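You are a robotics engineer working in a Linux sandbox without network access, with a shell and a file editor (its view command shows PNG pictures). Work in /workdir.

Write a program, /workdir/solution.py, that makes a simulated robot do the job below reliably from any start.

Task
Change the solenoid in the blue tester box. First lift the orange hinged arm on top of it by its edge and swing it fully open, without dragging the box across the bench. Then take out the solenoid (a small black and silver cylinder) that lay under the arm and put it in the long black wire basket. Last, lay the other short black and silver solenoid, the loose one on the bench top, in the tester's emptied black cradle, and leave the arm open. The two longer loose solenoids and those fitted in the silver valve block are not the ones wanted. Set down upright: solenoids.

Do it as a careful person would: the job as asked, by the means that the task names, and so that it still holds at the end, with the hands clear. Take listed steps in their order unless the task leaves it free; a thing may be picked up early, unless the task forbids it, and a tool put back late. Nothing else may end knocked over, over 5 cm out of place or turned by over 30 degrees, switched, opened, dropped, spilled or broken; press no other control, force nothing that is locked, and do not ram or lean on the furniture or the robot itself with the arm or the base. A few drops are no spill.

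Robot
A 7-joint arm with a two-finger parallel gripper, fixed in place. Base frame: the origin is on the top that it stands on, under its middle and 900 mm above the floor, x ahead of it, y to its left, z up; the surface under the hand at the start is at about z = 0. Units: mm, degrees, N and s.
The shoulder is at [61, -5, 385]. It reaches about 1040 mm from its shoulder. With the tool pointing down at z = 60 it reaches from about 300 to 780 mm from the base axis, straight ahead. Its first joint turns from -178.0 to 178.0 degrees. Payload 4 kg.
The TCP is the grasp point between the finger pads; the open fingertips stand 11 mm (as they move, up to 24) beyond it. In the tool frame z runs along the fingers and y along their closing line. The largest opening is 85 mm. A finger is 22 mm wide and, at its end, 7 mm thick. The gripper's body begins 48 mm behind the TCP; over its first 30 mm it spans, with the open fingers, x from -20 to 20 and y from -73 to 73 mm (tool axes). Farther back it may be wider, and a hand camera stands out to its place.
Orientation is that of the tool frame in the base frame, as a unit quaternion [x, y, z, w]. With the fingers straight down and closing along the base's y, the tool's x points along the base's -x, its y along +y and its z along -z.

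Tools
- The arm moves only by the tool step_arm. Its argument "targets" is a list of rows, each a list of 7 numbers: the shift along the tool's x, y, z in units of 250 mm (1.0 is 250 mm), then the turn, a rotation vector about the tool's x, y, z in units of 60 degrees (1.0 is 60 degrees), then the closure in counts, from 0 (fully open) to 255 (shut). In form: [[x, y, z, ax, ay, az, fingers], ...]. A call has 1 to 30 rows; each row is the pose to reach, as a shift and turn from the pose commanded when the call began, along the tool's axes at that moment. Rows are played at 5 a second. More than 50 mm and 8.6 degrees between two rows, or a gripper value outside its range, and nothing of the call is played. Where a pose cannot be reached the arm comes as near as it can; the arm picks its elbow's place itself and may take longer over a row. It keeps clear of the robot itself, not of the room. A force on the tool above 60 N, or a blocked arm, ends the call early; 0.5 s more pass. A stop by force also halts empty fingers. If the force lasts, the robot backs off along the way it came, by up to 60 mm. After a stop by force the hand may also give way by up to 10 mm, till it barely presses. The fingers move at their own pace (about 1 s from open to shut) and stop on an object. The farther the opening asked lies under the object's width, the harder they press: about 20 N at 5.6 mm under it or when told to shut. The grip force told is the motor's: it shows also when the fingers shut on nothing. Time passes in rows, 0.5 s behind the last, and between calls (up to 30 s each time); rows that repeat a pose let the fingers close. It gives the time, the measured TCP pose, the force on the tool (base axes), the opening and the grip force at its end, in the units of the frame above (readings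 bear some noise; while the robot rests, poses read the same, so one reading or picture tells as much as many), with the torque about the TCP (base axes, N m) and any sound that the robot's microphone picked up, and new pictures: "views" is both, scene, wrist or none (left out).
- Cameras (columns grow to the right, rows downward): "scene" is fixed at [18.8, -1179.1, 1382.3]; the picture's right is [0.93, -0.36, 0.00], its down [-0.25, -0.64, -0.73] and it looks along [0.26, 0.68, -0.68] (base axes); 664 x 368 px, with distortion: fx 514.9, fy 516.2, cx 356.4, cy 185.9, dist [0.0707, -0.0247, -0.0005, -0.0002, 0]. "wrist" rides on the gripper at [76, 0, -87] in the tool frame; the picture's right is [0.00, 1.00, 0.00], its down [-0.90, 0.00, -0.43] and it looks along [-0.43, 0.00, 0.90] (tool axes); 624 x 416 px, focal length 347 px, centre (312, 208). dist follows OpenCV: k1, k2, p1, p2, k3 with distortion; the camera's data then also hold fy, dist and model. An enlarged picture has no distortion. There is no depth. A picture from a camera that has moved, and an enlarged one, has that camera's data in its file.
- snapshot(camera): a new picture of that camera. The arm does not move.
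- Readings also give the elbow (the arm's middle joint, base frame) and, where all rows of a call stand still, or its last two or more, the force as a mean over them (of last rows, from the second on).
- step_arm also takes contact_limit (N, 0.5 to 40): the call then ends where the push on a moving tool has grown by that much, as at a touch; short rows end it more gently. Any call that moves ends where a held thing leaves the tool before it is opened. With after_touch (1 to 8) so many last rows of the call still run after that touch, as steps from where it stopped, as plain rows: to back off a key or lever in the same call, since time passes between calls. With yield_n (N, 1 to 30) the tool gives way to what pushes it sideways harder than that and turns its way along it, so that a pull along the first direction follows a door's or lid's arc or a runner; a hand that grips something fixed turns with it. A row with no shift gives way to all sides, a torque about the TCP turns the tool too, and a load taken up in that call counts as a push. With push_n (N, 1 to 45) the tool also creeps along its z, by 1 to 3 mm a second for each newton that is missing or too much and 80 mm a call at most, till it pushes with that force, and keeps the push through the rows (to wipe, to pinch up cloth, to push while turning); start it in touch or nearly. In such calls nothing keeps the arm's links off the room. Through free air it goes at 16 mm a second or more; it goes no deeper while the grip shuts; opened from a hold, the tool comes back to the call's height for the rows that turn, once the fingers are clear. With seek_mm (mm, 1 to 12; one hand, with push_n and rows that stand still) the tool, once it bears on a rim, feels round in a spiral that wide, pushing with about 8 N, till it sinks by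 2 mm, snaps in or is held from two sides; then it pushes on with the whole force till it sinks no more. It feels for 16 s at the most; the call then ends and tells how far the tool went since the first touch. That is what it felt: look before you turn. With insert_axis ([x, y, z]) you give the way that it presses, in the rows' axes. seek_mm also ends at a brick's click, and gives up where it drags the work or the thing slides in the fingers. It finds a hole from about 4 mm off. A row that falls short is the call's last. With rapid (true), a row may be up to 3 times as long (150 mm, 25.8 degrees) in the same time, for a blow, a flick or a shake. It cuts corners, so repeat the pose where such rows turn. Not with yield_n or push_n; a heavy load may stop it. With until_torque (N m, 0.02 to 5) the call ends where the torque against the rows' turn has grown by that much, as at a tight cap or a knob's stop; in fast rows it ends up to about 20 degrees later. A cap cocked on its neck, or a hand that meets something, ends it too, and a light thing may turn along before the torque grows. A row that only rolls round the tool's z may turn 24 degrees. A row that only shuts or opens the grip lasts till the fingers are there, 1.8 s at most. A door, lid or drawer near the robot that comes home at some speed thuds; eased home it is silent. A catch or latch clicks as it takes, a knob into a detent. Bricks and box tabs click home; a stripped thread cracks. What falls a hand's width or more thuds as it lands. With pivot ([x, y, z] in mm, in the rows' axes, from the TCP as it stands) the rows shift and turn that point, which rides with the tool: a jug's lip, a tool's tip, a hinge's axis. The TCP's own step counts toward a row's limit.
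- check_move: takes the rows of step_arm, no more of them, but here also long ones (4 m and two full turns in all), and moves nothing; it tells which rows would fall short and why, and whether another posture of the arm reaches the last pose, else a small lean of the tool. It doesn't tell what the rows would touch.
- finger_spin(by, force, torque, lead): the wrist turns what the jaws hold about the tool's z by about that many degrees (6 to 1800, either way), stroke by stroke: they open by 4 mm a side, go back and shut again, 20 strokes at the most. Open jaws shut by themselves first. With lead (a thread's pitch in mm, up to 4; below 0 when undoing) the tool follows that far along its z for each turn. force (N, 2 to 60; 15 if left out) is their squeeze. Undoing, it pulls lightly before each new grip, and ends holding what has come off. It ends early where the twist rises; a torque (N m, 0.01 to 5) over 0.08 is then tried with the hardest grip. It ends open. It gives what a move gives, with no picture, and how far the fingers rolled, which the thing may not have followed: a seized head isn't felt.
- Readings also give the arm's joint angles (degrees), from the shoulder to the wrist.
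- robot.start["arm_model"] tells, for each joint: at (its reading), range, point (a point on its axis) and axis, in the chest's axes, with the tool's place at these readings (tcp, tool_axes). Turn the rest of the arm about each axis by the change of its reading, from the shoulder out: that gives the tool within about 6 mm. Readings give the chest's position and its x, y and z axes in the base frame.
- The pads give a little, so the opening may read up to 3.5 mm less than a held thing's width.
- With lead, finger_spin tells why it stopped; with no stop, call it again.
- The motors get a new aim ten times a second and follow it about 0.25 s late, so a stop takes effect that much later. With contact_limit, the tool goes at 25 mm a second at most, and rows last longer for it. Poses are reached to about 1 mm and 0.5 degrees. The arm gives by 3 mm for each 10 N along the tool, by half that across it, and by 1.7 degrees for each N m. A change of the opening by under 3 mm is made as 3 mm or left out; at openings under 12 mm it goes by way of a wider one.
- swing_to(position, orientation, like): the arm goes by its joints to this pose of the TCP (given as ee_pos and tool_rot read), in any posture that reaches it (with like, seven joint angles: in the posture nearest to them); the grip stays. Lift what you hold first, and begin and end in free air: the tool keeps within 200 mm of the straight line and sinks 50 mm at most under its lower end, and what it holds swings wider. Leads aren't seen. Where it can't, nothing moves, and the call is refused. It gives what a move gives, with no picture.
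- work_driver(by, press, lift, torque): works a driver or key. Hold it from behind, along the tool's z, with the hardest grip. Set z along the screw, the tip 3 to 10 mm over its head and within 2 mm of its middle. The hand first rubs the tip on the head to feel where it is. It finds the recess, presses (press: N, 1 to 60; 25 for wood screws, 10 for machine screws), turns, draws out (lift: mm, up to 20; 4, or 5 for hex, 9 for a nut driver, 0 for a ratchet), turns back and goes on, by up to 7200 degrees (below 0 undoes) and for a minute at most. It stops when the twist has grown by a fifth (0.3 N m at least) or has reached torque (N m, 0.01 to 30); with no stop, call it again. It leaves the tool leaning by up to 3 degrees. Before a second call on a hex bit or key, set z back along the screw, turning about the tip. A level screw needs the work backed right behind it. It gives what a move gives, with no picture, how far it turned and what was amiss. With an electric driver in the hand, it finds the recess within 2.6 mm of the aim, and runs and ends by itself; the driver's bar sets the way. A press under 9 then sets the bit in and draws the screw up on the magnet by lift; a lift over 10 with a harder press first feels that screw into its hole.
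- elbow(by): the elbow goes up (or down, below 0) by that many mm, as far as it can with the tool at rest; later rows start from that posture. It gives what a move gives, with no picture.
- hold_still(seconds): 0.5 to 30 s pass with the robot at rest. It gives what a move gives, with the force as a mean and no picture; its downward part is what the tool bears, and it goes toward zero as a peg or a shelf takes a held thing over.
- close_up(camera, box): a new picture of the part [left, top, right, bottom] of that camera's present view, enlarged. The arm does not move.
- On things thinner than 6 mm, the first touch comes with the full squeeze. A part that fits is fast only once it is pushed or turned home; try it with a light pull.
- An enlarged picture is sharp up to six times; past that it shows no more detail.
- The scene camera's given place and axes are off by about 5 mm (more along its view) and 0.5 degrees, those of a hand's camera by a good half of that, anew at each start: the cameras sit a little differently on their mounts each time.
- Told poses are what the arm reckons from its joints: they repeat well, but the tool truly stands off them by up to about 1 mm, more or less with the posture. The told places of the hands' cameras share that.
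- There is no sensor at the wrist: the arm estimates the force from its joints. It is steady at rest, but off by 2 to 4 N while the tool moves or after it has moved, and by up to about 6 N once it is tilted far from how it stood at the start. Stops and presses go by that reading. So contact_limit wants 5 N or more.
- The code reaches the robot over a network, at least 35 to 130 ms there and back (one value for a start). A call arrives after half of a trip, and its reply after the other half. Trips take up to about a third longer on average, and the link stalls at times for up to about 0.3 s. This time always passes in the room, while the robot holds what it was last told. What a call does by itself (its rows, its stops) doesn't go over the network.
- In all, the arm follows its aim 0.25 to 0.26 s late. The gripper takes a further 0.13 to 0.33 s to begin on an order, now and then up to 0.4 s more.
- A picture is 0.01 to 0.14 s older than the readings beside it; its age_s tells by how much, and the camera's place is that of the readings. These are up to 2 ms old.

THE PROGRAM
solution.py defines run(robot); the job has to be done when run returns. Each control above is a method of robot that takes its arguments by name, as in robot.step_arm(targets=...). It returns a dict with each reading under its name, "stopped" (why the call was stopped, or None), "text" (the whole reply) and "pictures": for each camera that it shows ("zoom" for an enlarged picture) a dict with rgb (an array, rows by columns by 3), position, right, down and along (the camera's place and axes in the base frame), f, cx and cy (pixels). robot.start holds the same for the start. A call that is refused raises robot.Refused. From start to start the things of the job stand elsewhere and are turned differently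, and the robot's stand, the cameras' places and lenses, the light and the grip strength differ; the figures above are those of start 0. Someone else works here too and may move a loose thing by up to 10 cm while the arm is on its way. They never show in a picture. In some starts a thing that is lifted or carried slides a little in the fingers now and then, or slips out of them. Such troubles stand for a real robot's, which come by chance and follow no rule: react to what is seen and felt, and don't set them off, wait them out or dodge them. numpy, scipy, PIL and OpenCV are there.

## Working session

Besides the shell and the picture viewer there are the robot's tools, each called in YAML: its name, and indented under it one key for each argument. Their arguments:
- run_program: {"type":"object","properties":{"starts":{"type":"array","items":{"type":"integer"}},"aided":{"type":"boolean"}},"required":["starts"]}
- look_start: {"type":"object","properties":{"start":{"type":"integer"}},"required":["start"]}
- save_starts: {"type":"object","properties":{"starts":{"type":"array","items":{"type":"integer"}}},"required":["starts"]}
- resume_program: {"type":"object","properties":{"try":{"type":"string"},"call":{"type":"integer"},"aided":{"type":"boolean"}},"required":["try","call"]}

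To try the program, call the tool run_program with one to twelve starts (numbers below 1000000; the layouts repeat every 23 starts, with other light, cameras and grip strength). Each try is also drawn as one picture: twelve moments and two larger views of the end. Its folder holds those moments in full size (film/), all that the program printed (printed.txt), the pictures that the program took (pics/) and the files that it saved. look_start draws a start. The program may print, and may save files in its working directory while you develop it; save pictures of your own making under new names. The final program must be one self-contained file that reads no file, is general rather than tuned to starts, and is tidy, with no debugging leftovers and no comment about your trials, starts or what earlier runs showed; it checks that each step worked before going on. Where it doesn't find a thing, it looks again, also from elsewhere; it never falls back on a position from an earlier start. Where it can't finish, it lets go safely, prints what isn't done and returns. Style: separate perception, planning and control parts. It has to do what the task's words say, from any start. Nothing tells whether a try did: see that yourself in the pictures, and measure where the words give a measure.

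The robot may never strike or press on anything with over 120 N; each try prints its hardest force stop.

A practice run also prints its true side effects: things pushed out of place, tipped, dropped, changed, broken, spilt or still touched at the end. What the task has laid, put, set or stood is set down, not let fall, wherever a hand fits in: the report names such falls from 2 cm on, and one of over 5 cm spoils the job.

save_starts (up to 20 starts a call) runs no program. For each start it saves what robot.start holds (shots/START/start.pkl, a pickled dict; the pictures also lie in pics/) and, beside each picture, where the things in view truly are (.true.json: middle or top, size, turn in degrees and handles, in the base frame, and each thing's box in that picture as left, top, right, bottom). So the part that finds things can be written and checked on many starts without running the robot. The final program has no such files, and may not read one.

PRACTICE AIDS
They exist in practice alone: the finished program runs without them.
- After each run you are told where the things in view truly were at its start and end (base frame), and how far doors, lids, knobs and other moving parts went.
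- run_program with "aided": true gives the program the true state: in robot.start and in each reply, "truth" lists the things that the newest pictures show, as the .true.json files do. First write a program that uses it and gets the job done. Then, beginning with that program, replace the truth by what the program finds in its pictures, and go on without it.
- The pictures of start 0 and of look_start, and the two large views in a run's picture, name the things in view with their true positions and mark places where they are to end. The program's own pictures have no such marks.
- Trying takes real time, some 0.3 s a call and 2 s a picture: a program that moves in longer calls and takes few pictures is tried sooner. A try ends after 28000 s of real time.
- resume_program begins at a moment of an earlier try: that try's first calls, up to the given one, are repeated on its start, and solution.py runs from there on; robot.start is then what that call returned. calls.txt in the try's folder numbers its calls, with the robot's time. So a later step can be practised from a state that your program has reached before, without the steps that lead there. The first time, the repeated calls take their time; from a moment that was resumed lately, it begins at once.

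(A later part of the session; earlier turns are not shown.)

```bash
cd /workdir/dev; ls -la; wc -l p*.py; cat build.py
```

```text
total 237048
drwxr-xr-x 3 agent agent      4096 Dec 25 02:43 .
drwxr-xr-x 7 agent agent      4096 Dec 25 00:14 ..
drwxr-xr-x 2 agent agent      4096 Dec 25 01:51 bak
-rw-r--r-- 1 agent agent       517 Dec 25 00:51 build.py
-rw-r--r-- 1 agent agent       496 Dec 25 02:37 calls.py
-rw-r--r-- 1 agent agent     31170 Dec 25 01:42 cres.pkl
-rw-r--r-- 1 agent agent 242242357 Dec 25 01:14 data.pkl
-rw-r--r-- 1 agent agent      1461 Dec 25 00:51 dbg.py
-rw-r--r-- 1 agent agent       909 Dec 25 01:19 ds.py
-rw-r--r-- 1 agent agent       749 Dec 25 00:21 dump.py
-rw-r--r-- 1 agent agent      1463 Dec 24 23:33 e1.py
-rw-r--r-- 1 agent agent      1342 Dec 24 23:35 e2.py
-rw-r--r-- 1 agent agent      2645 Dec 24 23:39 e3.py
-rw-r--r-- 1 agent agent      1577 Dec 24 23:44 e4.py
-rw-r--r-- 1 agent agent      1755 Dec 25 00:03 e5.py
-rw-r--r-- 1 agent agent      2328 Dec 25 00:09 e6.py
-rw-r--r-- 1 agent agent      2284 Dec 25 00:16 e7.py
-rw-r--r-- 1 agent agent      1288 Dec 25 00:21 e8.py
-rw-r--r-- 1 agent agent      1289 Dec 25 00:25 e9.py
-rw-r--r-- 1 agent agent       306 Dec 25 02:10 ed.py
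-rw-r--r-- 1 agent agent      3542 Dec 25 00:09 kin0.py
-rw-r--r-- 1 agent agent     61263 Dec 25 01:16 labels.pkl
-rw-r--r-- 1 agent agent      2758 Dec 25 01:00 lg.py
-rw-r--r-- 1 agent agent      2836 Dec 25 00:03 lib0.py
-rw-r--r-- 1 agent agent      6719 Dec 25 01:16 m2.py
-rw-r--r-- 1 agent agent      1242 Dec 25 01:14 mkdata.py
-rw-r--r-- 1 agent agent       723 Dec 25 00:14 mont.py
-rw-r--r-- 1 agent agent      3104 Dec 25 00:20 o1.py
-rw-r--r-- 1 agent agent       244 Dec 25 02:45 o1.txt
-rw-r--r-- 1 agent agent      1402 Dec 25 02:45 o2.txt
-rw-r--r-- 1 agent agent      8255 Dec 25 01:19 old_p4_sol.py
-rw-r--r-- 1 agent agent      7923 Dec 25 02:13 p0_head.py
-rw-r--r-- 1 agent agent      5486 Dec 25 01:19 p1_view.py
-rw-r--r-- 1 agent agent      8782 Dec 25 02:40 p2_tester.py
-rw-r--r-- 1 agent agent      5911 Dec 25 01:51 p3_basket.py
-rw-r--r-- 1 agent agent     15892 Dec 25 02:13 p4_sol.py
-rw-r--r-- 1 agent agent     27829 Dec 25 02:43 p5_plan.py
-rw-r--r-- 1 agent agent      7402 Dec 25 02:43 p6_control.py
-rw-r--r-- 1 agent agent     19653 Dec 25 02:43 p7_job.py
-rwxr-xr-x 1 agent agent       227 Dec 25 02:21 s.sh
-rw-r--r-- 1 agent agent       952 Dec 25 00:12 t1.py
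-rw-r--r-- 1 agent agent       588 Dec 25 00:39 t10.py
-rw-r--r-- 1 agent agent       788 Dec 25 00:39 t11.py
-rw-r--r-- 1 agent agent       725 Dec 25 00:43 t12.py
-rw-r--r-- 1 agent agent      2273 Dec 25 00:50 t13.py
-rw-r--r-- 1 agent agent      1108 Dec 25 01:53 t14.py
-rw-r--r-- 1 agent agent       477 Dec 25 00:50 t15.py
-rw-r--r-- 1 agent agent      1098 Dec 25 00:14 t2.py
-rw-r--r-- 1 agent agent      1252 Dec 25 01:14 t20.py
-rw-r--r-- 1 agent agent      1236 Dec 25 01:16 t21.py
-rw-r--r-- 1 agent agent      1312 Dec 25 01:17 t22.py
-rw-r--r-- 1 agent agent       586 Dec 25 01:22 t23.py
-rw-r--r-- 1 agent agent       983 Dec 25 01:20 t24.py
-rw-r--r-- 1 agent agent       756 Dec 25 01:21 t25.py
-rw-r--r-- 1 agent agent      1006 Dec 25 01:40 t26.py
-rw-r--r-- 1 agent agent      1079 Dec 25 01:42 t27.py
-rw-r--r-- 1 agent agent      1082 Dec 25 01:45 t28.py
-rw-r--r-- 1 agent agent      1865 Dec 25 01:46 t29.py
-rw-r--r-- 1 agent agent       917 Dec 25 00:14 t3.py
-rw-r--r-- 1 agent agent      1360 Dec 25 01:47 t30.py
-rw-r--r-- 1 agent agent       755 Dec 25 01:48 t31.py
-rw-r--r-- 1 agent agent       924 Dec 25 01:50 t32.py
-rw-r--r-- 1 agent agent       417 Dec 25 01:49 t33.py
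-rw-r--r-- 1 agent agent      1495 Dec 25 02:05 t34.py
-rw-r--r-- 1 agent agent       572 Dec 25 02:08 t35.py
-rw-r--r-- 1 agent agent       426 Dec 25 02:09 t36.py
-rw-r--r-- 1 agent agent      1744 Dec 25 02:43 t37.py
-rw-r--r-- 1 agent agent       767 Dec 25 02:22 t38.py
-rw-r--r-- 1 agent agent      1314 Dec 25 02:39 t39.py
-rw-r--r-- 1 agent agent      1937 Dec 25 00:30 t4.py
-rw-r--r-- 1 agent agent      1674 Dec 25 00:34 t5.py
-rw-r--r-- 1 agent agent       715 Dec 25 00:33 t6.py
-rw-r--r-- 1 agent agent       554 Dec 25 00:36 t7.py
-rw-r--r-- 1 agent agent      2103 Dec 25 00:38 t8.py
-rw-r--r-- 1 agent agent      1482 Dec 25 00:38 t9.py
-rw-r--r-- 1 agent agent       630 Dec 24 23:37 util.py
-rw-r--r-- 1 agent agent      3594 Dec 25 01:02 x_collect.py
  221 p0_head.py
  117 p1_view.py
  162 p2_tester.py
   97 p3_basket.py
  275 p4_sol.py
  486 p5_plan.py
  176 p6_control.py
  424 p7_job.py
 1958 total
import sys,re
src=''.join(open('/workdir/dev/'+f).read() for f in ('p0_head.py','p1_view.py','p2_tester.py','p3_basket.py','p4_sol.py','p5_plan.py','p6_control.py','p7_job.py'))
if 'final' in sys.argv: src=''.join(l for l in src.splitlines(True) if 'DEBUG' not in l)
else: src+=open('/workdir/dev/dbg.py').read()
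for extra in sys.argv[1:]:
    if extra.endswith('.py'): src+=open('/workdir/dev/'+extra).read()
compile(src,'s','exec'); open('/workdir/solution.py','w').write(src); print(len(src.splitlines()),'lines')
```

```bash
cd /workdir/dev; cat p0_head.py p5_plan.py
```

```text
"""Change the solenoid in the blue tester box.

The file has five parts: geometry and part shapes, perception, planning, control, and the job.
Units are mm, degrees and N, in the robot's base frame unless a name says otherwise.
"""
import contextlib
import functools
import itertools
from dataclasses import dataclass, replace

import cv2
import numpy as np
from scipy.optimize import least_squares
from scipy.spatial.transform import Rotation

# ======================================================================================
# Geometry and part shapes
# ======================================================================================

X, Y, UP = np.eye(3)


def unit(vector):
    vector = np.asarray(vector, float)
    return vector / max(np.linalg.norm(vector), 1e-9)


def heading(degrees):
    return np.stack([np.cos(np.radians(degrees)), np.sin(np.radians(degrees)), np.zeros_like(degrees)], -1)


def azimuth(vector):
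    return np.degrees(np.arctan2(vector[1], vector[0]))


def wrap(degrees, period=360.0):
    return (degrees + period / 2) % period - period / 2


def turn(axis, degrees):
    return Rotation.from_rotvec(unit(axis) * degrees, degrees=True).as_matrix()


def pointing_down(yaw):
    """Tool orientation with the fingers straight down and the tool's x along this heading."""
    return np.column_stack([heading(yaw), heading(yaw - 90), -UP])


def angle_between(first, second):
    return np.degrees(Rotation.from_matrix(first.T @ second).magnitude())


def lattice(*axes):
    return np.stack(np.meshgrid(*axes, indexing="ij"), -1).reshape(-1, len(axes)).astype(float)


def disc(centre, radius, step):
    """Points that fill a level disc, from its middle outwards."""
    span = np.arange(-(radius // step), radius // step + 1) * step
    offsets = lattice(span, span, [0])
    distances = np.linalg.norm(offsets, axis=1)
    return centre + offsets[np.argsort(distances, kind="stable")[:(distances <= radius).sum()]]


def corners(box):
    """Of a box given as [low corner, high corner]."""
    return lattice(*np.transpose(box))


def mirrored(*boxes):
    """The boxes and their mirror images in y."""
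    return np.vstack([boxes, np.sort(np.multiply(boxes, [1, -1, 1]), axis=1)])


@dataclass(frozen=True)
class Pose:
    """A frame: its origin p and its axes as the columns of R."""
    p: np.ndarray
    R: np.ndarray

    @staticmethod
    def flat(x, y, yaw, z=0.0):
        return Pose(np.array([x, y, z], float), turn(UP, yaw))

    @property
    def yaw(self):
        return azimuth(self.R[:, 0])

    def to_world(self, points):
        return np.asarray(points, float) @ self.R.T + self.p

    def to_local(self, points):
        return (np.asarray(points, float) - self.p) @ self.R

    def __mul__(self, other):
        return Pose(self.to_world(other.p), self.R @ other.R)

    def inverse(self):
        return Pose(-self.p @ self.R, self.R.T)

    def moved(self, shift):
        return Pose(self.p + shift, self.R)

    def at_height(self, z):
        return Pose(np.array([self.p[0], self.p[1], z]), self.R)

    def turned(self, axis, degrees):
        """Turned about one of its own axes."""
        return Pose(self.p, self.R @ turn(axis, degrees))


WORLD = Pose.flat(0, 0, 0)


def is_near(first, second, mm, degrees):
    return np.linalg.norm(first.p - second.p) < mm and angle_between(first.R, second.R) < degrees


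class Tester:
    """Origin on the bench under the cradle's middle, x along the hinge, y towards the hinge."""
    HALF_LENGTH, HALF_DEPTH, TOP = 110.0, 80.0, 75.0
    BASE_HALF_LENGTH, BASE_HALF_DEPTH, CRADLE_FLOOR = 55.0, 35.0, 79.0
    RAIL_HALF_LENGTH = 50.0
    HINGE = np.array([0.0, 65.0, 113.0])
    ARM_HALF_WIDTH, ARM_LENGTH, ARM_HALF_THICKNESS, ARM_BEVEL, ARM_OPEN = 45.0, 81.0, 3.0, 0.6, 106.0
    KEEP_OUT = (((-1, 112), (-84, 83), 76), ((-1, 56), (-36, 36), 80),     # (|x|, y, top): the box, the cradle's base,
                ((-1, 51), (-21, -15), 87.5), ((-1, 51), (15, 21), 87.5),  # its rails,
                ((44, 58), (45, 83), 122),                                 # the hinge's brackets,
                ((78, 92), (13, 40), 108), ((58, 88), (40, 68), 116))      # the test leads

    @classmethod
    def arm_points(cls, points, angle):
        """Points of the arm (across, out from the hinge, above its mid-plane) at an opening angle."""
        return (np.asarray(points, float) * [1, -1, 1]) @ turn([-1, 0, 0], angle).T + cls.HINGE


class Basket:
    """Origin on the bench under its middle, x along it. Sizes are to the middle of its frame wires."""
    HALF_LENGTH, HALF_WIDTH, RIM, FLOOR_RING, WIRE = 180.5, 48.5, 139.0, 3.0, 2.5
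    FLOOR = 4.5


@dataclass(frozen=True)
class Solenoid:
    """Origin on the axis under the connector block, x towards the nozzle's tip, z towards the block.

    It is upright when it lies with the block on top."""
    name: str
    back: float
    tip: float
    necks: tuple  # (from, to, radius) of the nozzle's narrow stretches
    RADIUS, FRONT, DISC_RADIUS, NOZZLE_RADIUS, BLOCK_LENGTH = 12.0, 6.6, 10.4, 5.2, 10.0
    BLOCK = np.array([(-5.0, -7.3, 9.2), (5.0, 7.3, 16.6)])
    GOLD_BARS = mirrored([(-4.8, 2.6, 16.6), (3.0, 5.6, 19.0)])
    COPPER_TABS = mirrored([(-5.9, 7.8, 7.9), (-4.1, 9.0, 13.9)])

    @property
    def length(self):
        return self.tip - self.back

    @property
    def middle(self):
        return np.array([(self.tip + self.back) / 2, 0.0, 0.0])

    def depth_below_origin(self, axes):
        """How far its lowest point lies under its origin, for each orientation."""
        up = axes[..., 2, :]
        rims = [radius * np.sqrt(np.maximum(1 - up[..., 0] ** 2, 0)) - x * up[..., 0]
                for x, radius in ((self.back, self.RADIUS), (self.FRONT - 1, self.RADIUS), (self.tip, self.NOZZLE_RADIUS))]
        connector = np.vstack([corners(box) for box in (self.BLOCK, *self.GOLD_BARS)])
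        return np.maximum.reduce(rims + [(-up @ connector.T).max(-1)])


OLD = Solenoid("old solenoid", -28.6, 22.7, ((12.0, 18.0, 3.2),))
NEW = Solenoid("new solenoid", -30.3, 24.2, ((9.5, 12.7, 3.6), (18.5, 21.7, 3.6)))


def roll_of(pose):
    """How far a lying solenoid is rolled about its axis from upright."""
    return np.degrees(np.arctan2(pose.R[2, 1], pose.R[2, 2]))


def pitch_of(pose):
    """How far its nozzle points down."""
    return np.degrees(np.arcsin(np.clip(-pose.R[2, 0], -1, 1)))


def tilt_of(pose):
    return np.degrees(np.arccos(np.clip(pose.R[2, 2], -1, 1)))


class Hand:
    """The gripper and its camera in the tool frame."""
    WIDEST = 85.0
    FIELD_OF_VIEW = (0.85, 0.56)  # tangents of the half angles

    @staticmethod
    def fingertip(opening):
        """How far beyond the TCP the fingers end; they swing on links, so this grows as they shut."""
        return np.sqrt(57.15 ** 2 - (opening / 2 - 5.5) ** 2) - 32.6

    @staticmethod
    def counts(opening):
        return int(np.clip(round((85.3 - opening) / 0.335), 0, 255))

    @classmethod
    def fingers(cls, opening):
        """Boxes round the moving parts: (n, [low corner, high corner], 3)."""
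        gap, tip = opening / 2, cls.fingertip(opening)
        return mirrored([(-11, gap, tip - 38), (11, gap + 7, tip)], [(-11, gap, tip - 45), (11, gap + 13, tip - 6)],
                        [(-14, gap, -35), (14, gap + 27, tip - 33)], [(-20, 0, -82), (20, 63 + 0.12 * opening, -35)])

    @classmethod
    def boxes(cls, opening):
        palm, plug = [(-15, -42, -102), (15, 42, -50)], [(-54, -14, -121), (-31, 14, -84)]
        camera = [[(66, -13, -115), (98, 13, -84)], [(38, -5, -127), (72, 5, -111)], [(55, -5, -127), (72, 5, -104)]]
        wrist = [[(34, -46, -163), (78, 46, -139)], [(-46, -46, -260), (46, 46, -190)]]
        barrel = [[(-x, -y, -190), (x, y, -102)] for x, y in ((38, 13), (34, 24), (26, 33), (15, 38))]
        return np.vstack([cls.fingers(opening), [palm, plug, *camera, *wrist, *barrel]])


# ======================================================================================
# Planning
# ======================================================================================

TRAVEL_HEIGHT = 250.0


class Kinematics:
    """The arm in its elbow-up posture, with the upper arm untwisted."""
    LIMITS = np.array([172, 122, 170, 143, 170, 114, 171])
    STRETCH_MARGIN, LEAST_WRIST_BEND = 5.0, 10.0

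    def __init__(self, start):
        model = start["arm_model"]
        chest = Pose(np.array(start["chest position"]), np.array(start["chest axes"]).T)
        joints = chest.to_world(model["point"] + [model["tcp"]])
        self.shoulder = np.append(joints[0, :2], joints[1, 2])
        self.upper, self.fore, self.hand = (np.linalg.norm(joints[k + 2] - joints[k]) for k in (1, 3, 5))
        self.stretch = self.upper + self.fore - self.STRETCH_MARGIN

    def bearing(self, point):
        return azimuth(point - self.shoulder)

    def radius(self, point):
        return np.linalg.norm((point - self.shoulder)[:2])

    def polar(self, bearing, radius, z):
        return self.shoulder * [1, 1, 0] + heading(bearing) * radius + UP * z

    def joints(self, tool):
        """Joint angles for a tool pose; None if it is out of reach or close to a limit."""
        wrist = tool.p - self.hand * tool.R[:, 2] - self.shoulder
        distance = np.linalg.norm(wrist)
        if not abs(self.upper - self.fore) < distance <= self.stretch:
            return None
        elbow = np.arccos((distance ** 2 - self.upper ** 2 - self.fore ** 2) / (2 * self.upper * self.fore))
        lift = np.arccos(wrist[2] / distance) - np.arctan2(self.fore * np.sin(elbow), self.upper + self.fore * np.cos(elbow))
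        rest = (turn(UP, azimuth(wrist)) @ turn(Y, np.degrees(lift + elbow))).T @ tool.R @ np.diag([-1, -1, 1])
        angles = np.array([azimuth(wrist), np.degrees(lift), 0, np.degrees(elbow), -azimuth(rest[:, 2]),
                           np.degrees(np.arccos(np.clip(rest[2, 2], -1, 1))), -azimuth([-rest[2, 0], rest[2, 1]])])
        return angles if (np.abs(angles) <= self.LIMITS).all() and angles[5] >= self.LEAST_WRIST_BEND else None

    def reaches(self, *tools):
        return all(self.joints(tool) is not None for tool in tools)

    def spin(self, tool):
        """The tool's turn about its own z, from where its x points away from the shoulder."""
        return self.to_polar(tool)[5]

    def to_polar(self, tool):
        """A pose as [bearing, radius, z] of the wrist, the lean (2) and the spin; none of them wraps in use."""
        wrist = tool.p - self.hand * tool.R[:, 2]
        local = turn(UP, -self.bearing(wrist)) @ tool.R
        lean = unit(np.cross(-UP, local[:, 2])) * np.degrees(np.arccos(np.clip(-local[2, 2], -1, 1)))
        spin = azimuth(Rotation.from_rotvec(-lean, degrees=True).apply(local[:, 0]))
        return np.array([self.bearing(wrist), self.radius(wrist), wrist[2], lean[0], lean[1], spin])

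    def from_polar(self, values):
        bearing, radius, z, lean_x, lean_y, spin = values
        R = turn(UP, bearing) @ Rotation.from_rotvec([lean_x, lean_y, 0], degrees=True).as_matrix() @ pointing_down(spin)
        return Pose(self.polar(bearing, radius, z) + self.hand * R[:, 2], R)

    def raised(self, tool, z):
        """The tool brought up to this height, drawn towards the shoulder as far as the arm's reach asks."""
        tool = tool.at_height(max(z, tool.p[2]))
        wrist = tool.p - self.hand * tool.R[:, 2] - self.shoulder
        excess = np.linalg.norm(wrist[:2]) - np.sqrt(max((self.stretch - 1) ** 2 - wrist[2] ** 2, 0))
        return tool.moved(-max(excess, 0) * heading(azimuth(wrist)))

    def home(self, tool):
        bearing = self.bearing(tool.p)
        return Pose(self.polar(bearing, 380, 400), pointing_down(bearing))

    def route(self, start, goal):
        """Poses from start to goal that go round the base at travel height and keep the wrist within its turn."""
        first, last = (self.to_polar(self.raised(tool, TRAVEL_HEIGHT)) for tool in (start, goal))
        return [self.from_polar(values) for values in np.linspace(first, last, 13)] + [goal]


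def in_steps(start, waypoints, mm, degrees):
    """Evenly paced poses through the waypoints, at most `mm` and `degrees` apart, slower at both ends."""
    poses = [start, *waypoints]
    lengths = [max(np.linalg.norm(b.p - a.p) / mm, angle_between(a.R, b.R) / degrees, 1e-6) for a, b in zip(poses, poses[1:])]
    marks = np.concatenate([[0], np.cumsum(lengths)])
    count = int(np.ceil(marks[-1]))
    pace = np.ones(count) if count < 4 else np.concatenate([[0.5], np.ones(count - 1), [0.5]])
    steps = []
    for mark in np.cumsum(pace) / pace.sum() * marks[-1]:
        k = min(np.searchsorted(marks, mark), len(lengths))
        a, b, share = poses[k - 1], poses[k], (mark - marks[k - 1]) / lengths[k - 1]
        swing = Rotation.from_rotvec(Rotation.from_matrix(a.R.T @ b.R).as_rotvec() * share).as_matrix()
        steps.append(Pose(a.p + (b.p - a.p) * share, a.R @ swing))
    return steps


@dataclass(frozen=True)
class Fork:
    """The fingers as a loose fork round the orange arm's free edge, beside its knob."""
    skew: float
    OPENING, BESIDE_KNOB, BITE = 40.0, 30.0, 12.0

    def at(self, angle, depth=BITE, gap=0.0):
        """The tool in the tester's frame, with the edge `depth` inside the fork and `gap` off the lower finger."""
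        lean = turn(X, np.interp(angle, (40, Tester.ARM_OPEN), (30, -5))) @ pointing_down(0)
        edge = Tester.arm_points([self.BESIDE_KNOB, Tester.ARM_LENGTH, -Tester.ARM_HALF_THICKNESS], angle)
        R = lean @ turn(Y, -self.skew)
        return Pose(edge + lean[:, 2] * depth - R[:, 2] * Hand.fingertip(self.OPENING) - R[:, 1] * (self.OPENING / 2 - gap), R)

    def path(self, angle):
        """From before the edge at this angle, onto it, and round to just short of the arm's stop."""
        sweep = [self.at(each) for each in np.linspace(angle, Tester.ARM_OPEN - 3, 27)]
        return [self.at(angle, -25, 3), self.at(angle, self.BITE - 1, 3), *sweep]


@dataclass(frozen=True)
class Grip:
    """A way to hold a solenoid."""
    centre: float         # along the solenoid, midway between the pads
    width: float
    hold: float           # from the TCP out to the solenoid's axis
    across: bool = False  # whether the fingers close across its axis, not along it
    play: float = 14.0    # how much wider than that they open

    @staticmethod
    def by_ends(kind, depth):
        """The hand can lean far to either side, and so roll the solenoid upright. The fingers reach `depth` past its axis."""
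        return Grip(kind.middle[0], kind.length, Hand.fingertip(kind.length) - depth)

    @staticmethod
    def by_shoulders(kind):
        """By the can's two faces, above the nozzle: less firm, but the solenoid hangs out beyond the fingertips."""
        width = kind.FRONT - kind.back
        return Grip(kind.FRONT - width / 2, width, Hand.fingertip(width) + kind.NOZZLE_RADIUS + 1)

    @staticmethod
    def by_block(kind):
        """An upright solenoid hangs out farther still like this."""
< truncated lines 359-476 >
...aring, 430, 400), pointing_down(bearing)).turned(Y, 20) for bearing in (0, -45, -90, 45, 90)]

    def overview(self, point):
        """A high pose that has this place well inside the hand camera's picture."""
        bearing = self.arm.bearing(point)
        return self.arm.raised(Pose(point * [1, 1, 0] + heading(bearing) * 30, pointing_down(bearing)), 360)

    def calibration_poses(self, point):
        """Three views of a place, turned and raised enough to tell the camera's errors from the place's own."""
        bearing = self.arm.bearing(point)
        return [Pose(point + UP * height - heading(bearing + spin) * back, pointing_down(bearing + spin))
                for spin, height, back in ((80, 110, 40), (0, 220, 20), (-80, 110, 40))]

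    def view_of_basket(self, basket, mount):
        """A reachable pose with the camera as nearly over the basket's middle as may be, and all of it in view."""
        rim = basket.to_world(rectangle_outline(Basket.HALF_LENGTH, Basket.HALF_WIDTH, Basket.RIM, 90))
        for place in sorted(lattice(range(0, -301, -20), range(0, -121, -20), (410, 440, 470)),
                            key=lambda place: np.hypot(place[0], 3 * place[1]) + place[2]):
            eye = basket.to_world(place)
            ahead = unit(rim.mean(0) - eye)
            for swivel, dip in itertools.product((0, 25, 50), (9, 3)):
                right = turn(UP, -swivel) @ basket.R[:, 0]
                right = unit(right - ahead * (right @ ahead))
                camera = Pose(eye, np.column_stack([right, np.cross(ahead, right), ahead])).turned(X, -dip)
                seen = camera.to_local(rim)
                if (np.abs(seen[:, :2] / seen[:, 2:]) < Hand.FIELD_OF_VIEW).all() and self.arm.reaches(camera * mount.inverse()):
                    return camera * mount.inverse()
        return None

    def view_of(self, point, mount):
        """A pose at travel height or above that has this place in good view."""
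        if self.in_basket(point):
            return self.view_of_basket(self.basket, mount)
        from_front = Pose(self.tester.p + UP * TRAVEL_HEIGHT, pointing_down(self.tester.yaw - 90))
        if self.over_tester(point) and self.arm.reaches(from_front):
            return from_front
        bearing, radius = self.arm.bearing(point), self.arm.radius(point)
        tool = Pose(self.arm.polar(bearing, max(radius - 30, 275), TRAVEL_HEIGHT), pointing_down(bearing))
        return self.arm.raised(tool.turned(Y, np.clip((radius - 650) / 8, 0, 30)), TRAVEL_HEIGHT)

    def side_views(self, pose):
        """Poses that show a solenoid from either side."""
        height = max(pose.p[2] + 110, Basket.RIM + 36)
        for side in (90, -90):
            tools = (Pose(pose.at_height(height).p + heading(yaw) * (height - pose.p[2]) / 4, pointing_down(yaw))
                     for yaw in pose.yaw + side + np.array([0, 25, -25]))
            yield from itertools.islice((tool for tool in tools if self.arm.reaches(tool, self.arm.raised(tool, TRAVEL_HEIGHT))
                                         and self.hand_is_clear(tool, Hand.WIDEST)), 1)

    def search_views(self, point, mount):
        """Where to look for a solenoid that went missing at this point: (pose, middle of the area, its radius)."""
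        areas = [(point, 150)] + [(thing.p, radius) for thing, radius in ((self.tester, 150), (self.basket, 150))
                                  if np.linalg.norm((thing.p - point)[:2]) < 350]
        views = [(self.view_of(middle, mount), middle, radius) for middle, radius in areas] + [(self.overview(point), point, 290)]
        return [view for view in views if view[0] is not None and self.arm.reaches(view[0])]

    # ---- room for the hand ----

    def hand_is_clear(self, tool, opening):
        points = tool.to_world(hand_points(round(opening)))
        if points[:, 2].min() < (Basket.FLOOR if self.in_basket(tool.p) else 0) + 1:
            return False
        x, y, z = self.tester.to_local(points).T
        behind_arm = (y - Tester.HINGE[1]) - (z - Tester.HINGE[2]) * np.tan(np.radians(Tester.ARM_OPEN - 90))
        if ((np.abs(x) < 57) & (behind_arm > -10) & (behind_arm < 30) & (z < Tester.HINGE[2] + Tester.ARM_LENGTH + 4)).any():
            return False
        if any(((np.abs(x) > x0) & (np.abs(x) < x1) & (y > y0) & (y < y1) & (z < top)).any()
               for (x0, x1), (y0, y1), top in Tester.KEEP_OUT):
            return False
        if self.basket is None or np.linalg.norm((tool.p - self.basket.p)[:2]) > 330:
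            return True
        local = self.basket.inverse() * tool
        return lift_over_rim(local.p[None], local.R[None], Hand.boxes(opening), 1.0)[0] <= 0

    def above(self, tool):
        """Where the hand waits before it goes down to this pose."""
        return self.arm.raised(tool, Basket.RIM + 55) if self.in_basket(tool.p) else tool.moved(UP * 50)

    def admits(self, tool, grip):
        return (self.arm.reaches(tool, self.above(tool))
                and all(self.hand_is_clear(tool, opening) for opening in (grip.opening, grip.width)))

    # ---- opening the tester ----

    def plan_opening(self, angle):
        """The fork's path from this opening angle on; None if the robot cannot reach all of it."""
        paths = ([self.tester * pose for pose in Fork(skew).path(angle)] for skew in (22, 11, 0))
        return next((path for path in paths if self.arm.reaches(*path)), None)

    # ---- into the cradle ----

    def cradle_poses(self, held):
        """Tool poses that lay a solenoid held like this in the cradle: (cost, tool), cheapest first."""
        end, roll = lattice((0, 180), range(-180, 180, 5)).T
        axes = self.tester.R @ Rotation.from_euler("ZX", np.column_stack([end, roll]), degrees=True).as_matrix()
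        lean = np.degrees(np.arccos(np.clip(-axes[:, 2] @ held.R[2], -1, 1)))
        costs = 4 * np.abs(roll) + 0.3 * lean + 3 * np.maximum(lean - 35, 0) + end / 36
        for index in np.argsort(costs):
            for gap in (0.5, 3.0, 6.0) if lean[index] <= self.MOST_LEAN else ():
                middle = self.tester.to_world(UP * (Tester.CRADLE_FLOOR + Solenoid.RADIUS + gap))
                yield costs[index], Pose(middle - axes[index] @ NEW.middle, axes[index]) * held.inverse()

    def plan_laying(self, grip, held):
        """(cost, tool) of the best way into the cradle; the tool is None if there is none."""
        return next((option for option in self.cradle_poses(held) if self.admits(option[1], grip)), (np.inf, None))

    def grasps(self, kind, pose):
        """Ways to take a solenoid as it lies: (cost, grasp)."""
        free_lean = 35 if self.over_tester(pose.p) else 20  # off the tester, things unseen may stand close by
        leans, can_leans, can_tips = range(-50, 51, 5), range(-25, 26, 5), (0, -10, 10, -25, 25, -40, 40)
        for (extra, grip, *angles), side in itertools.product((
                (0, Grip.by_ends(kind, 9), [0], [0], leans),
                (8, Grip.by_ends(kind, 7), [0], [0], leans),
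                (16, Grip.by_ends(kind, 5), range(-12, 13, 6), range(-10, 16, 5), leans),
                (110, Grip.by_shoulders(kind), range(-12, 13, 6), range(0, 16, 5), leans),
                (150, Grip.by_can(kind, 5), (0, -10, 10), can_tips, can_leans),
                (150, Grip.by_can(kind, 5, play=28), (-22, 22, -35, 35), can_tips, can_leans),
                (260, Grip.by_can(kind, 2), (0, -10, 10), can_tips, can_leans)), (1, -1)):
            rows = lattice(*angles, [0])
            for row, tool in zip(rows, map(Pose, *grip.tools(pose, side, rows))):
                slant = np.degrees(np.arccos(np.clip(-tool.R[2, 2], -1, 1)))
                yield (extra + grip.misfit(row) + 0.3 * slant + 5 * max(slant - free_lean, 0)
                       + 0.2 * max(abs(self.arm.spin(tool)) - 120, 0)), Grasp(grip, tool, grip.held_after(pose, side, row))

    def grasps_in_basket(self, kind, pose):
        """The hand only just fits into the basket, so here each way to take a solenoid is searched for."""
        for (extra, grip, lowest, highest), side in itertools.product((
                (0, Grip.by_ends(kind, 3), (-14, -8, -40, -6), (14, 22, 40, 6)),
                (40, Grip.by_shoulders(kind), (-16, -1, -40, -6), (16, 22, 40, 6)),
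                (80, Grip.by_can(kind, 3, play=36), (-45, -40, -40, -6), (45, 40, 40, 8))), (1, -1)):

            def score(rows):
                p, R = grip.tools(self.basket.inverse() * pose, side, rows)
                excess = np.maximum.reduce([self.lowest_in_basket(grip, p, R, Hand.boxes(grip.opening)) - p[:, 2],
                                            self.overreach(p, R), (lowest - rows).max(1), (rows - highest).max(1)])
                return -grip.misfit(rows.T) - 60 * np.maximum(excess, 0)

            for start in (-15, 15):
                row, value = evolve(score, (0, 5, start, 0), np.subtract(highest, lowest) / 4, 14, 120)
                if value > -grip.misfit(row) - 30:
                    tool = Pose(*(values[0] for values in grip.tools(pose, side, row[None])))
                    yield extra - value, Grasp(grip, tool, grip.held_after(pose, side, row))

    def plan_grasp_for_cradle(self, kind, pose, missed):
        """The grasp from which the solenoid can be laid in the cradle most nearly upright, unlike any that missed."""
        options = [(cost + 120 * sum(is_near(grasp.tool, tool, 15, 25) for tool in missed), grasp)
                   for cost, grasp in (self.grasps_in_basket if self.in_basket(pose.p) else self.grasps)(kind, pose)]
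        best, best_cost = None, np.inf
        for cost, grasp in sorted(options, key=lambda option: option[0]):
            if cost >= best_cost:
                break
            if cost + next(self.cradle_poses(grasp.held), [np.inf])[0] < best_cost and self.admits(grasp.tool, grasp.grip):
                cost += self.plan_laying(grasp.grip, grasp.held)[0]
                if cost < best_cost:
                    best, best_cost = grasp, cost
        DEBUG('grasp', best_cost, best and best.grip.width, best and self.arm.to_polar(best.tool)[3:])
        return best

    # ---- into the basket ----

    def lowest_in_basket(self, grip, positions, orientations, boxes):
        """For tool poses in the basket's frame: the lowest height with the fingers off the floor and the boxes off the walls."""
        pads = np.vstack([corners(box) for width in (grip.width, grip.opening) for box in Hand.fingers(width)[[0, 1, 4, 5]]])
        return np.maximum(Basket.FLOOR + 1.5 - (orientations[:, 2] @ pads.T).min(1),
                          positions[:, 2] + lift_over_rim(positions, orientations, boxes, 3.0))

    def overreach(self, positions, orientations):
        """For tool poses in the basket's frame: how far the arm's stretch or the wrist's turn would be exceeded."""
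        wrists = positions - self.arm.hand * orientations[:, :, 2] - self.basket.to_local(self.arm.shoulder)
        spins = wrap(azimuth(orientations[:, :, 0].T) - azimuth(wrists.T))
        return np.maximum(np.linalg.norm(wrists, axis=1) - self.arm.stretch + 1, (np.abs(spins) - 164) / 5)

    def plan_set_down(self, kind, grip, held, any_roll=False):
        """The hand is about as wide as the basket and the arm near full stretch: search place, turn and lean
        for the least fall. With any_roll the grasp is still to be chosen, and will make up for the lean."""
        entry_shift, entry_height, half_way = -20 * X, Basket.RIM + 35, 80.0
        axis = held.to_world([[kind.back, 0, 0], [kind.FRONT, 0, 0]])
        body = np.array([axis.min(0) - [13, 0, 12], axis.max(0) + [13, 0, 12]])
        boxes = np.vstack([Hand.boxes(grip.opening), [body]])

        def judge(rows):
            R = Rotation.from_euler("ZYX", rows[:, 2:], degrees=True).as_matrix() @ pointing_down(-90)
            p = np.column_stack([rows[:, :2], np.zeros(len(rows))]) - R[:, :, 2] * grip.hold
            rise, solenoid_up = R[:, 2], R[:, 2] @ held.R
            resting = Basket.FLOOR - (rise @ axis.T).min(1) + kind.RADIUS * np.sqrt(1 - solenoid_up[:, 0] ** 2)
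            p[:, 2] = np.maximum(resting, self.lowest_in_basket(grip, p, R, boxes))
            gap, pitch = p[:, 2] - resting, np.abs(rows[:, 3])
            roll = 0 if any_roll else np.abs(np.degrees(np.arctan2(solenoid_up[:, 1], solenoid_up[:, 2])))
            entry = p + entry_shift + UP * (entry_height - resting - gap + grip.hold)[:, None]
            overreach = np.max([self.overreach(place, R) for place in (p, p + UP * half_way, entry)], 0)
            cost = (gap * (1 + pitch / 15) + 0.35 * pitch + 0.08 * np.abs(rows[:, 4]) + 0.05 * np.abs(rows[:, 2])
                    + 0.3 * roll + 2 * np.maximum(roll - 3, 0) + 5 * np.maximum(overreach, 0)
                    + 10 * np.maximum(np.abs(rows[:, 1]) - 28, 0))
            return cost, gap, p, R, entry

        random, best_row, best_cost = np.random.default_rng(0), None, np.inf
        for middle in ([-80, -10, 0, -3, 2], [-75, 10, 0, -12, 14]):
            spread = np.array([20, 10, 6, 8, 8])
            for _ in range(12):
                rows = middle + spread * random.standard_normal((160, 5))
                costs = judge(rows)[0]
                elite = rows[np.argsort(costs)[:16]]
                middle, spread = elite.mean(0), 0.4 * spread + 0.75 * elite.std(0)
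                if costs.min() < best_cost:
                    best_row, best_cost = elite[0], costs.min()
        _, gap, p, R, entry = (values[0] for values in judge(best_row[None]))
        path = [self.basket * Pose(place, R) for place in (entry, p + UP * half_way, p)]
        DEBUG('set-down', grip.width, best_row, gap, best_cost)
        return SetDown(path, gap, abs(best_row[3]), best_row[4]) if self.arm.reaches(*path) else None

    def plan_grasp_for_basket(self, kind, pose):
        """The firmest grasp of an upright solenoid in the cradle that leaves no more than a short fall in the basket.
        The camera faces away from the open arm."""
        side = 1 if (pose.R[:, 0] @ self.tester.R[:, 0]) < 0 else -1
        for grip, longest_fall in ((Grip.by_ends(kind, 8), 7), (Grip.by_ends(kind, 5), 14), (Grip.by_ends(kind, 3), 18),
                                   (Grip.by_block(kind), 35)):
            plan = self.plan_set_down(kind, grip, grip.held(side, 0), any_roll=True)
            if plan is not None and plan.gap + plan.pitch / 3 <= longest_fall:
                held = grip.held(side, plan.lean)
                return Grasp(grip, pose * held.inverse(), held, plan)
        return None


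@functools.lru_cache(maxsize=None)
def hand_points(opening):
    """Points that fill the hand, closely on the fingers."""
    boxes = Hand.boxes(opening)
    steps = np.where(boxes[:, 1, 2] > 0, 4.0, 14.0)
    return np.vstack([lattice(*[np.linspace(low, high, int((high - low) / step) + 2) for low, high in box.T])
                      for box, step in zip(boxes, steps)])
```

```bash
cd /workdir/dev; sed -n 130,260p p5_plan.py
```

```text
    def by_shoulders(kind):
        """By the can's two faces, above the nozzle: less firm, but the solenoid hangs out beyond the fingertips."""
        width = kind.FRONT - kind.back
        return Grip(kind.FRONT - width / 2, width, Hand.fingertip(width) + kind.NOZZLE_RADIUS + 1)

    @staticmethod
    def by_block(kind):
        """An upright solenoid hangs out farther still like this."""
        return Grip(0.0, kind.BLOCK_LENGTH, Hand.fingertip(kind.BLOCK_LENGTH) + kind.RADIUS + 1)

    @staticmethod
    def by_can(kind, depth, play=14.0):
        """For a solenoid with an end that the fingers cannot get at."""
        return Grip(-18.5, 2 * kind.RADIUS, Hand.fingertip(2 * kind.RADIUS) - depth, True, play)

    @property
    def opening(self):
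        return self.width + self.play

    def held(self, side, lean):
        """The solenoid's pose in the tool frame, with the hand leaning about its axis; `side` says which way round."""
        R = turn(UP, 90 * self.across) @ turn(Y, lean) @ np.column_stack([side * Y, side * X, -UP])
        return Pose(UP * self.hold - R[:, 0] * self.centre, R)

    def tools(self, pose, side, rows):
        """Origins and axes of the tool on a lying solenoid, for rows of [twist about the vertical, tip towards
        the nozzle, lean about the axis, offset along the pads]. A finger on the nozzle's side keeps its depth."""
        level, square = pose.turned(X, -roll_of(pose)), self.held(side, 0).inverse()
        pivot = X * (self.centre + (0 if self.across else self.width / 2))
        swings = Rotation.from_euler("ZYX", rows[:, :3] * [1, -1, 1], degrees=True).as_matrix()
        arms = square.p - pivot + rows[:, 3:] * (X if self.across else Y)
        return level.to_world(pivot + np.einsum("nij,nj->ni", swings, arms)), level.R @ swings @ square.R

    def misfit(self, row):
        """A cost for pads that do not close squarely on the solenoid."""
        return 4 * np.abs(row[0]) + (0.2 if self.across else 2.5) * np.abs(row[1]) + 3 * np.abs(row[3])

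    def held_after(self, pose, side, row):
        """The solenoid's pose in the tool frame once the pads have squared it up."""
        p, R = self.tools(pose, side, np.array([row * [0, self.across, 1, 1]]))
        return Pose(p[0], R[0]).inverse() * pose


@dataclass(frozen=True)
class SetDown:
    """A way into the basket: waypoints from above the rim down, and the gap left under the solenoid."""
    path: list
    gap: float
    pitch: float
    lean: float

    def moved(self, shift):
        return replace(self, path=[pose.moved(shift) for pose in self.path])


@dataclass(frozen=True)
class Grasp:
    grip: Grip
    tool: Pose
    held: Pose
    set_down: SetDown = None

    def following(self, planned, seen):
        """Carried over to a slightly different pose of the solenoid, keeping the hand's lean."""
        swing, centre = turn(UP, seen.yaw - planned.yaw), X * self.grip.centre
        return replace(self, tool=Pose(seen.to_world(centre) + swing @ (self.tool.p - planned.to_world(centre)),
                                       swing @ self.tool.R))


def lift_over_rim(positions, orientations, boxes, margin):
    """How far each tool pose (in the basket's frame) has to rise for these boxes to pass down clear of the walls."""
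    rings = [rectangle_outline(Basket.HALF_LENGTH + out, Basket.HALF_WIDTH + out, Basket.RIM, 6)
             for out in (-1 - margin, Basket.WIRE + margin)]
    hooks = lattice((-162, 162), (-40, -33, 33, 40), [Basket.RIM])
    rim = np.vstack(rings + [hooks])
    rim = rim[np.abs(rim[:, 0] - positions[:, 0].mean()) < 140 + np.ptp(positions[:, 0]) / 2]
    starts = ((rim - positions[:, None]) @ orientations).astype(np.float32)
    upward = np.where(np.abs(orientations[:, None, 2]) < 1e-4, 1e-4, orientations[:, None, 2]).astype(np.float32)
    lift = np.full(len(positions), -np.inf)
    for low, high in np.asarray(boxes, np.float32):
        one, other = (low - starts) / upward, (high - starts) / upward
        near, far = np.minimum(one, other), np.maximum(one, other)
        enter = np.maximum(np.maximum(near[..., 0], near[..., 1]), near[..., 2])
        leave = np.minimum(np.minimum(far[..., 0], far[..., 1]), far[..., 2])
        lift = np.maximum(lift, np.where(enter < leave, -enter, -np.inf).max(1, initial=-np.inf))
    return lift


class Workplace:
    """What is known of the tester and the basket, and the poses planned from that."""
    MOST_LEAN = 50.0

    def __init__(self, arm):
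        self.arm, self.tester, self.basket = arm, None, None

    def near_end_first(self, basket):
        """The basket's pose with its x running away from the robot or to the robot's right."""
        return basket if basket.R[:, 0] @ heading(self.arm.bearing(basket.p) - 45) > 0 else basket.turned(UP, 180)

    # ---- where things lie ----

    def in_basket(self, points):
        if self.basket is None:
            return False
        return (np.abs(self.basket.to_local(points)[..., :2]) < (Basket.HALF_LENGTH, Basket.HALF_WIDTH)).all(-1)

    def over_tester(self, points, half_size=(Tester.HALF_LENGTH, Tester.HALF_DEPTH)):
        return (np.abs(self.tester.to_local(points)[..., :2]) < half_size).all(-1)

    def resting(self, points):
        """The points at the height of the axis of a solenoid that lies there."""
        on_base = self.over_tester(points, (Tester.BASE_HALF_LENGTH, Tester.BASE_HALF_DEPTH))
        floor = np.select([on_base, self.over_tester(points), self.in_basket(points)],
                          [Tester.CRADLE_FLOOR, Tester.TOP, Basket.FLOOR])
        return points * [1, 1, 0] + UP * (floor[..., None] + Solenoid.RADIUS)

    def in_cradle(self, kind, pose):
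        x, y, z = self.tester.to_local(pose.to_world(kind.middle))
        return (abs(x) < Tester.RAIL_HALF_LENGTH - kind.length / 2 + 2 and abs(y) < 6
                and abs(z - Tester.CRADLE_FLOOR - kind.RADIUS) < 4 and abs(wrap(pose.yaw - self.tester.yaw, 180)) < 12)

    # ---- poses to look from ----

    def survey_poses(self):
        """High views that between them cover the bench round the robot."""
        return [Pose(self.arm.polar(bearing, 430, 400), pointing_down(bearing)).turned(Y, 20) for bearing in (0, -45, -90, 45, 90)]

    def overview(self, point):
        """A high pose that has this place well inside the hand camera's picture."""
        bearing = self.arm.bearing(point)
        return self.arm.raised(Pose(point * [1, 1, 0] + heading(bearing) * 30, pointing_down(bearing)), 360)
```

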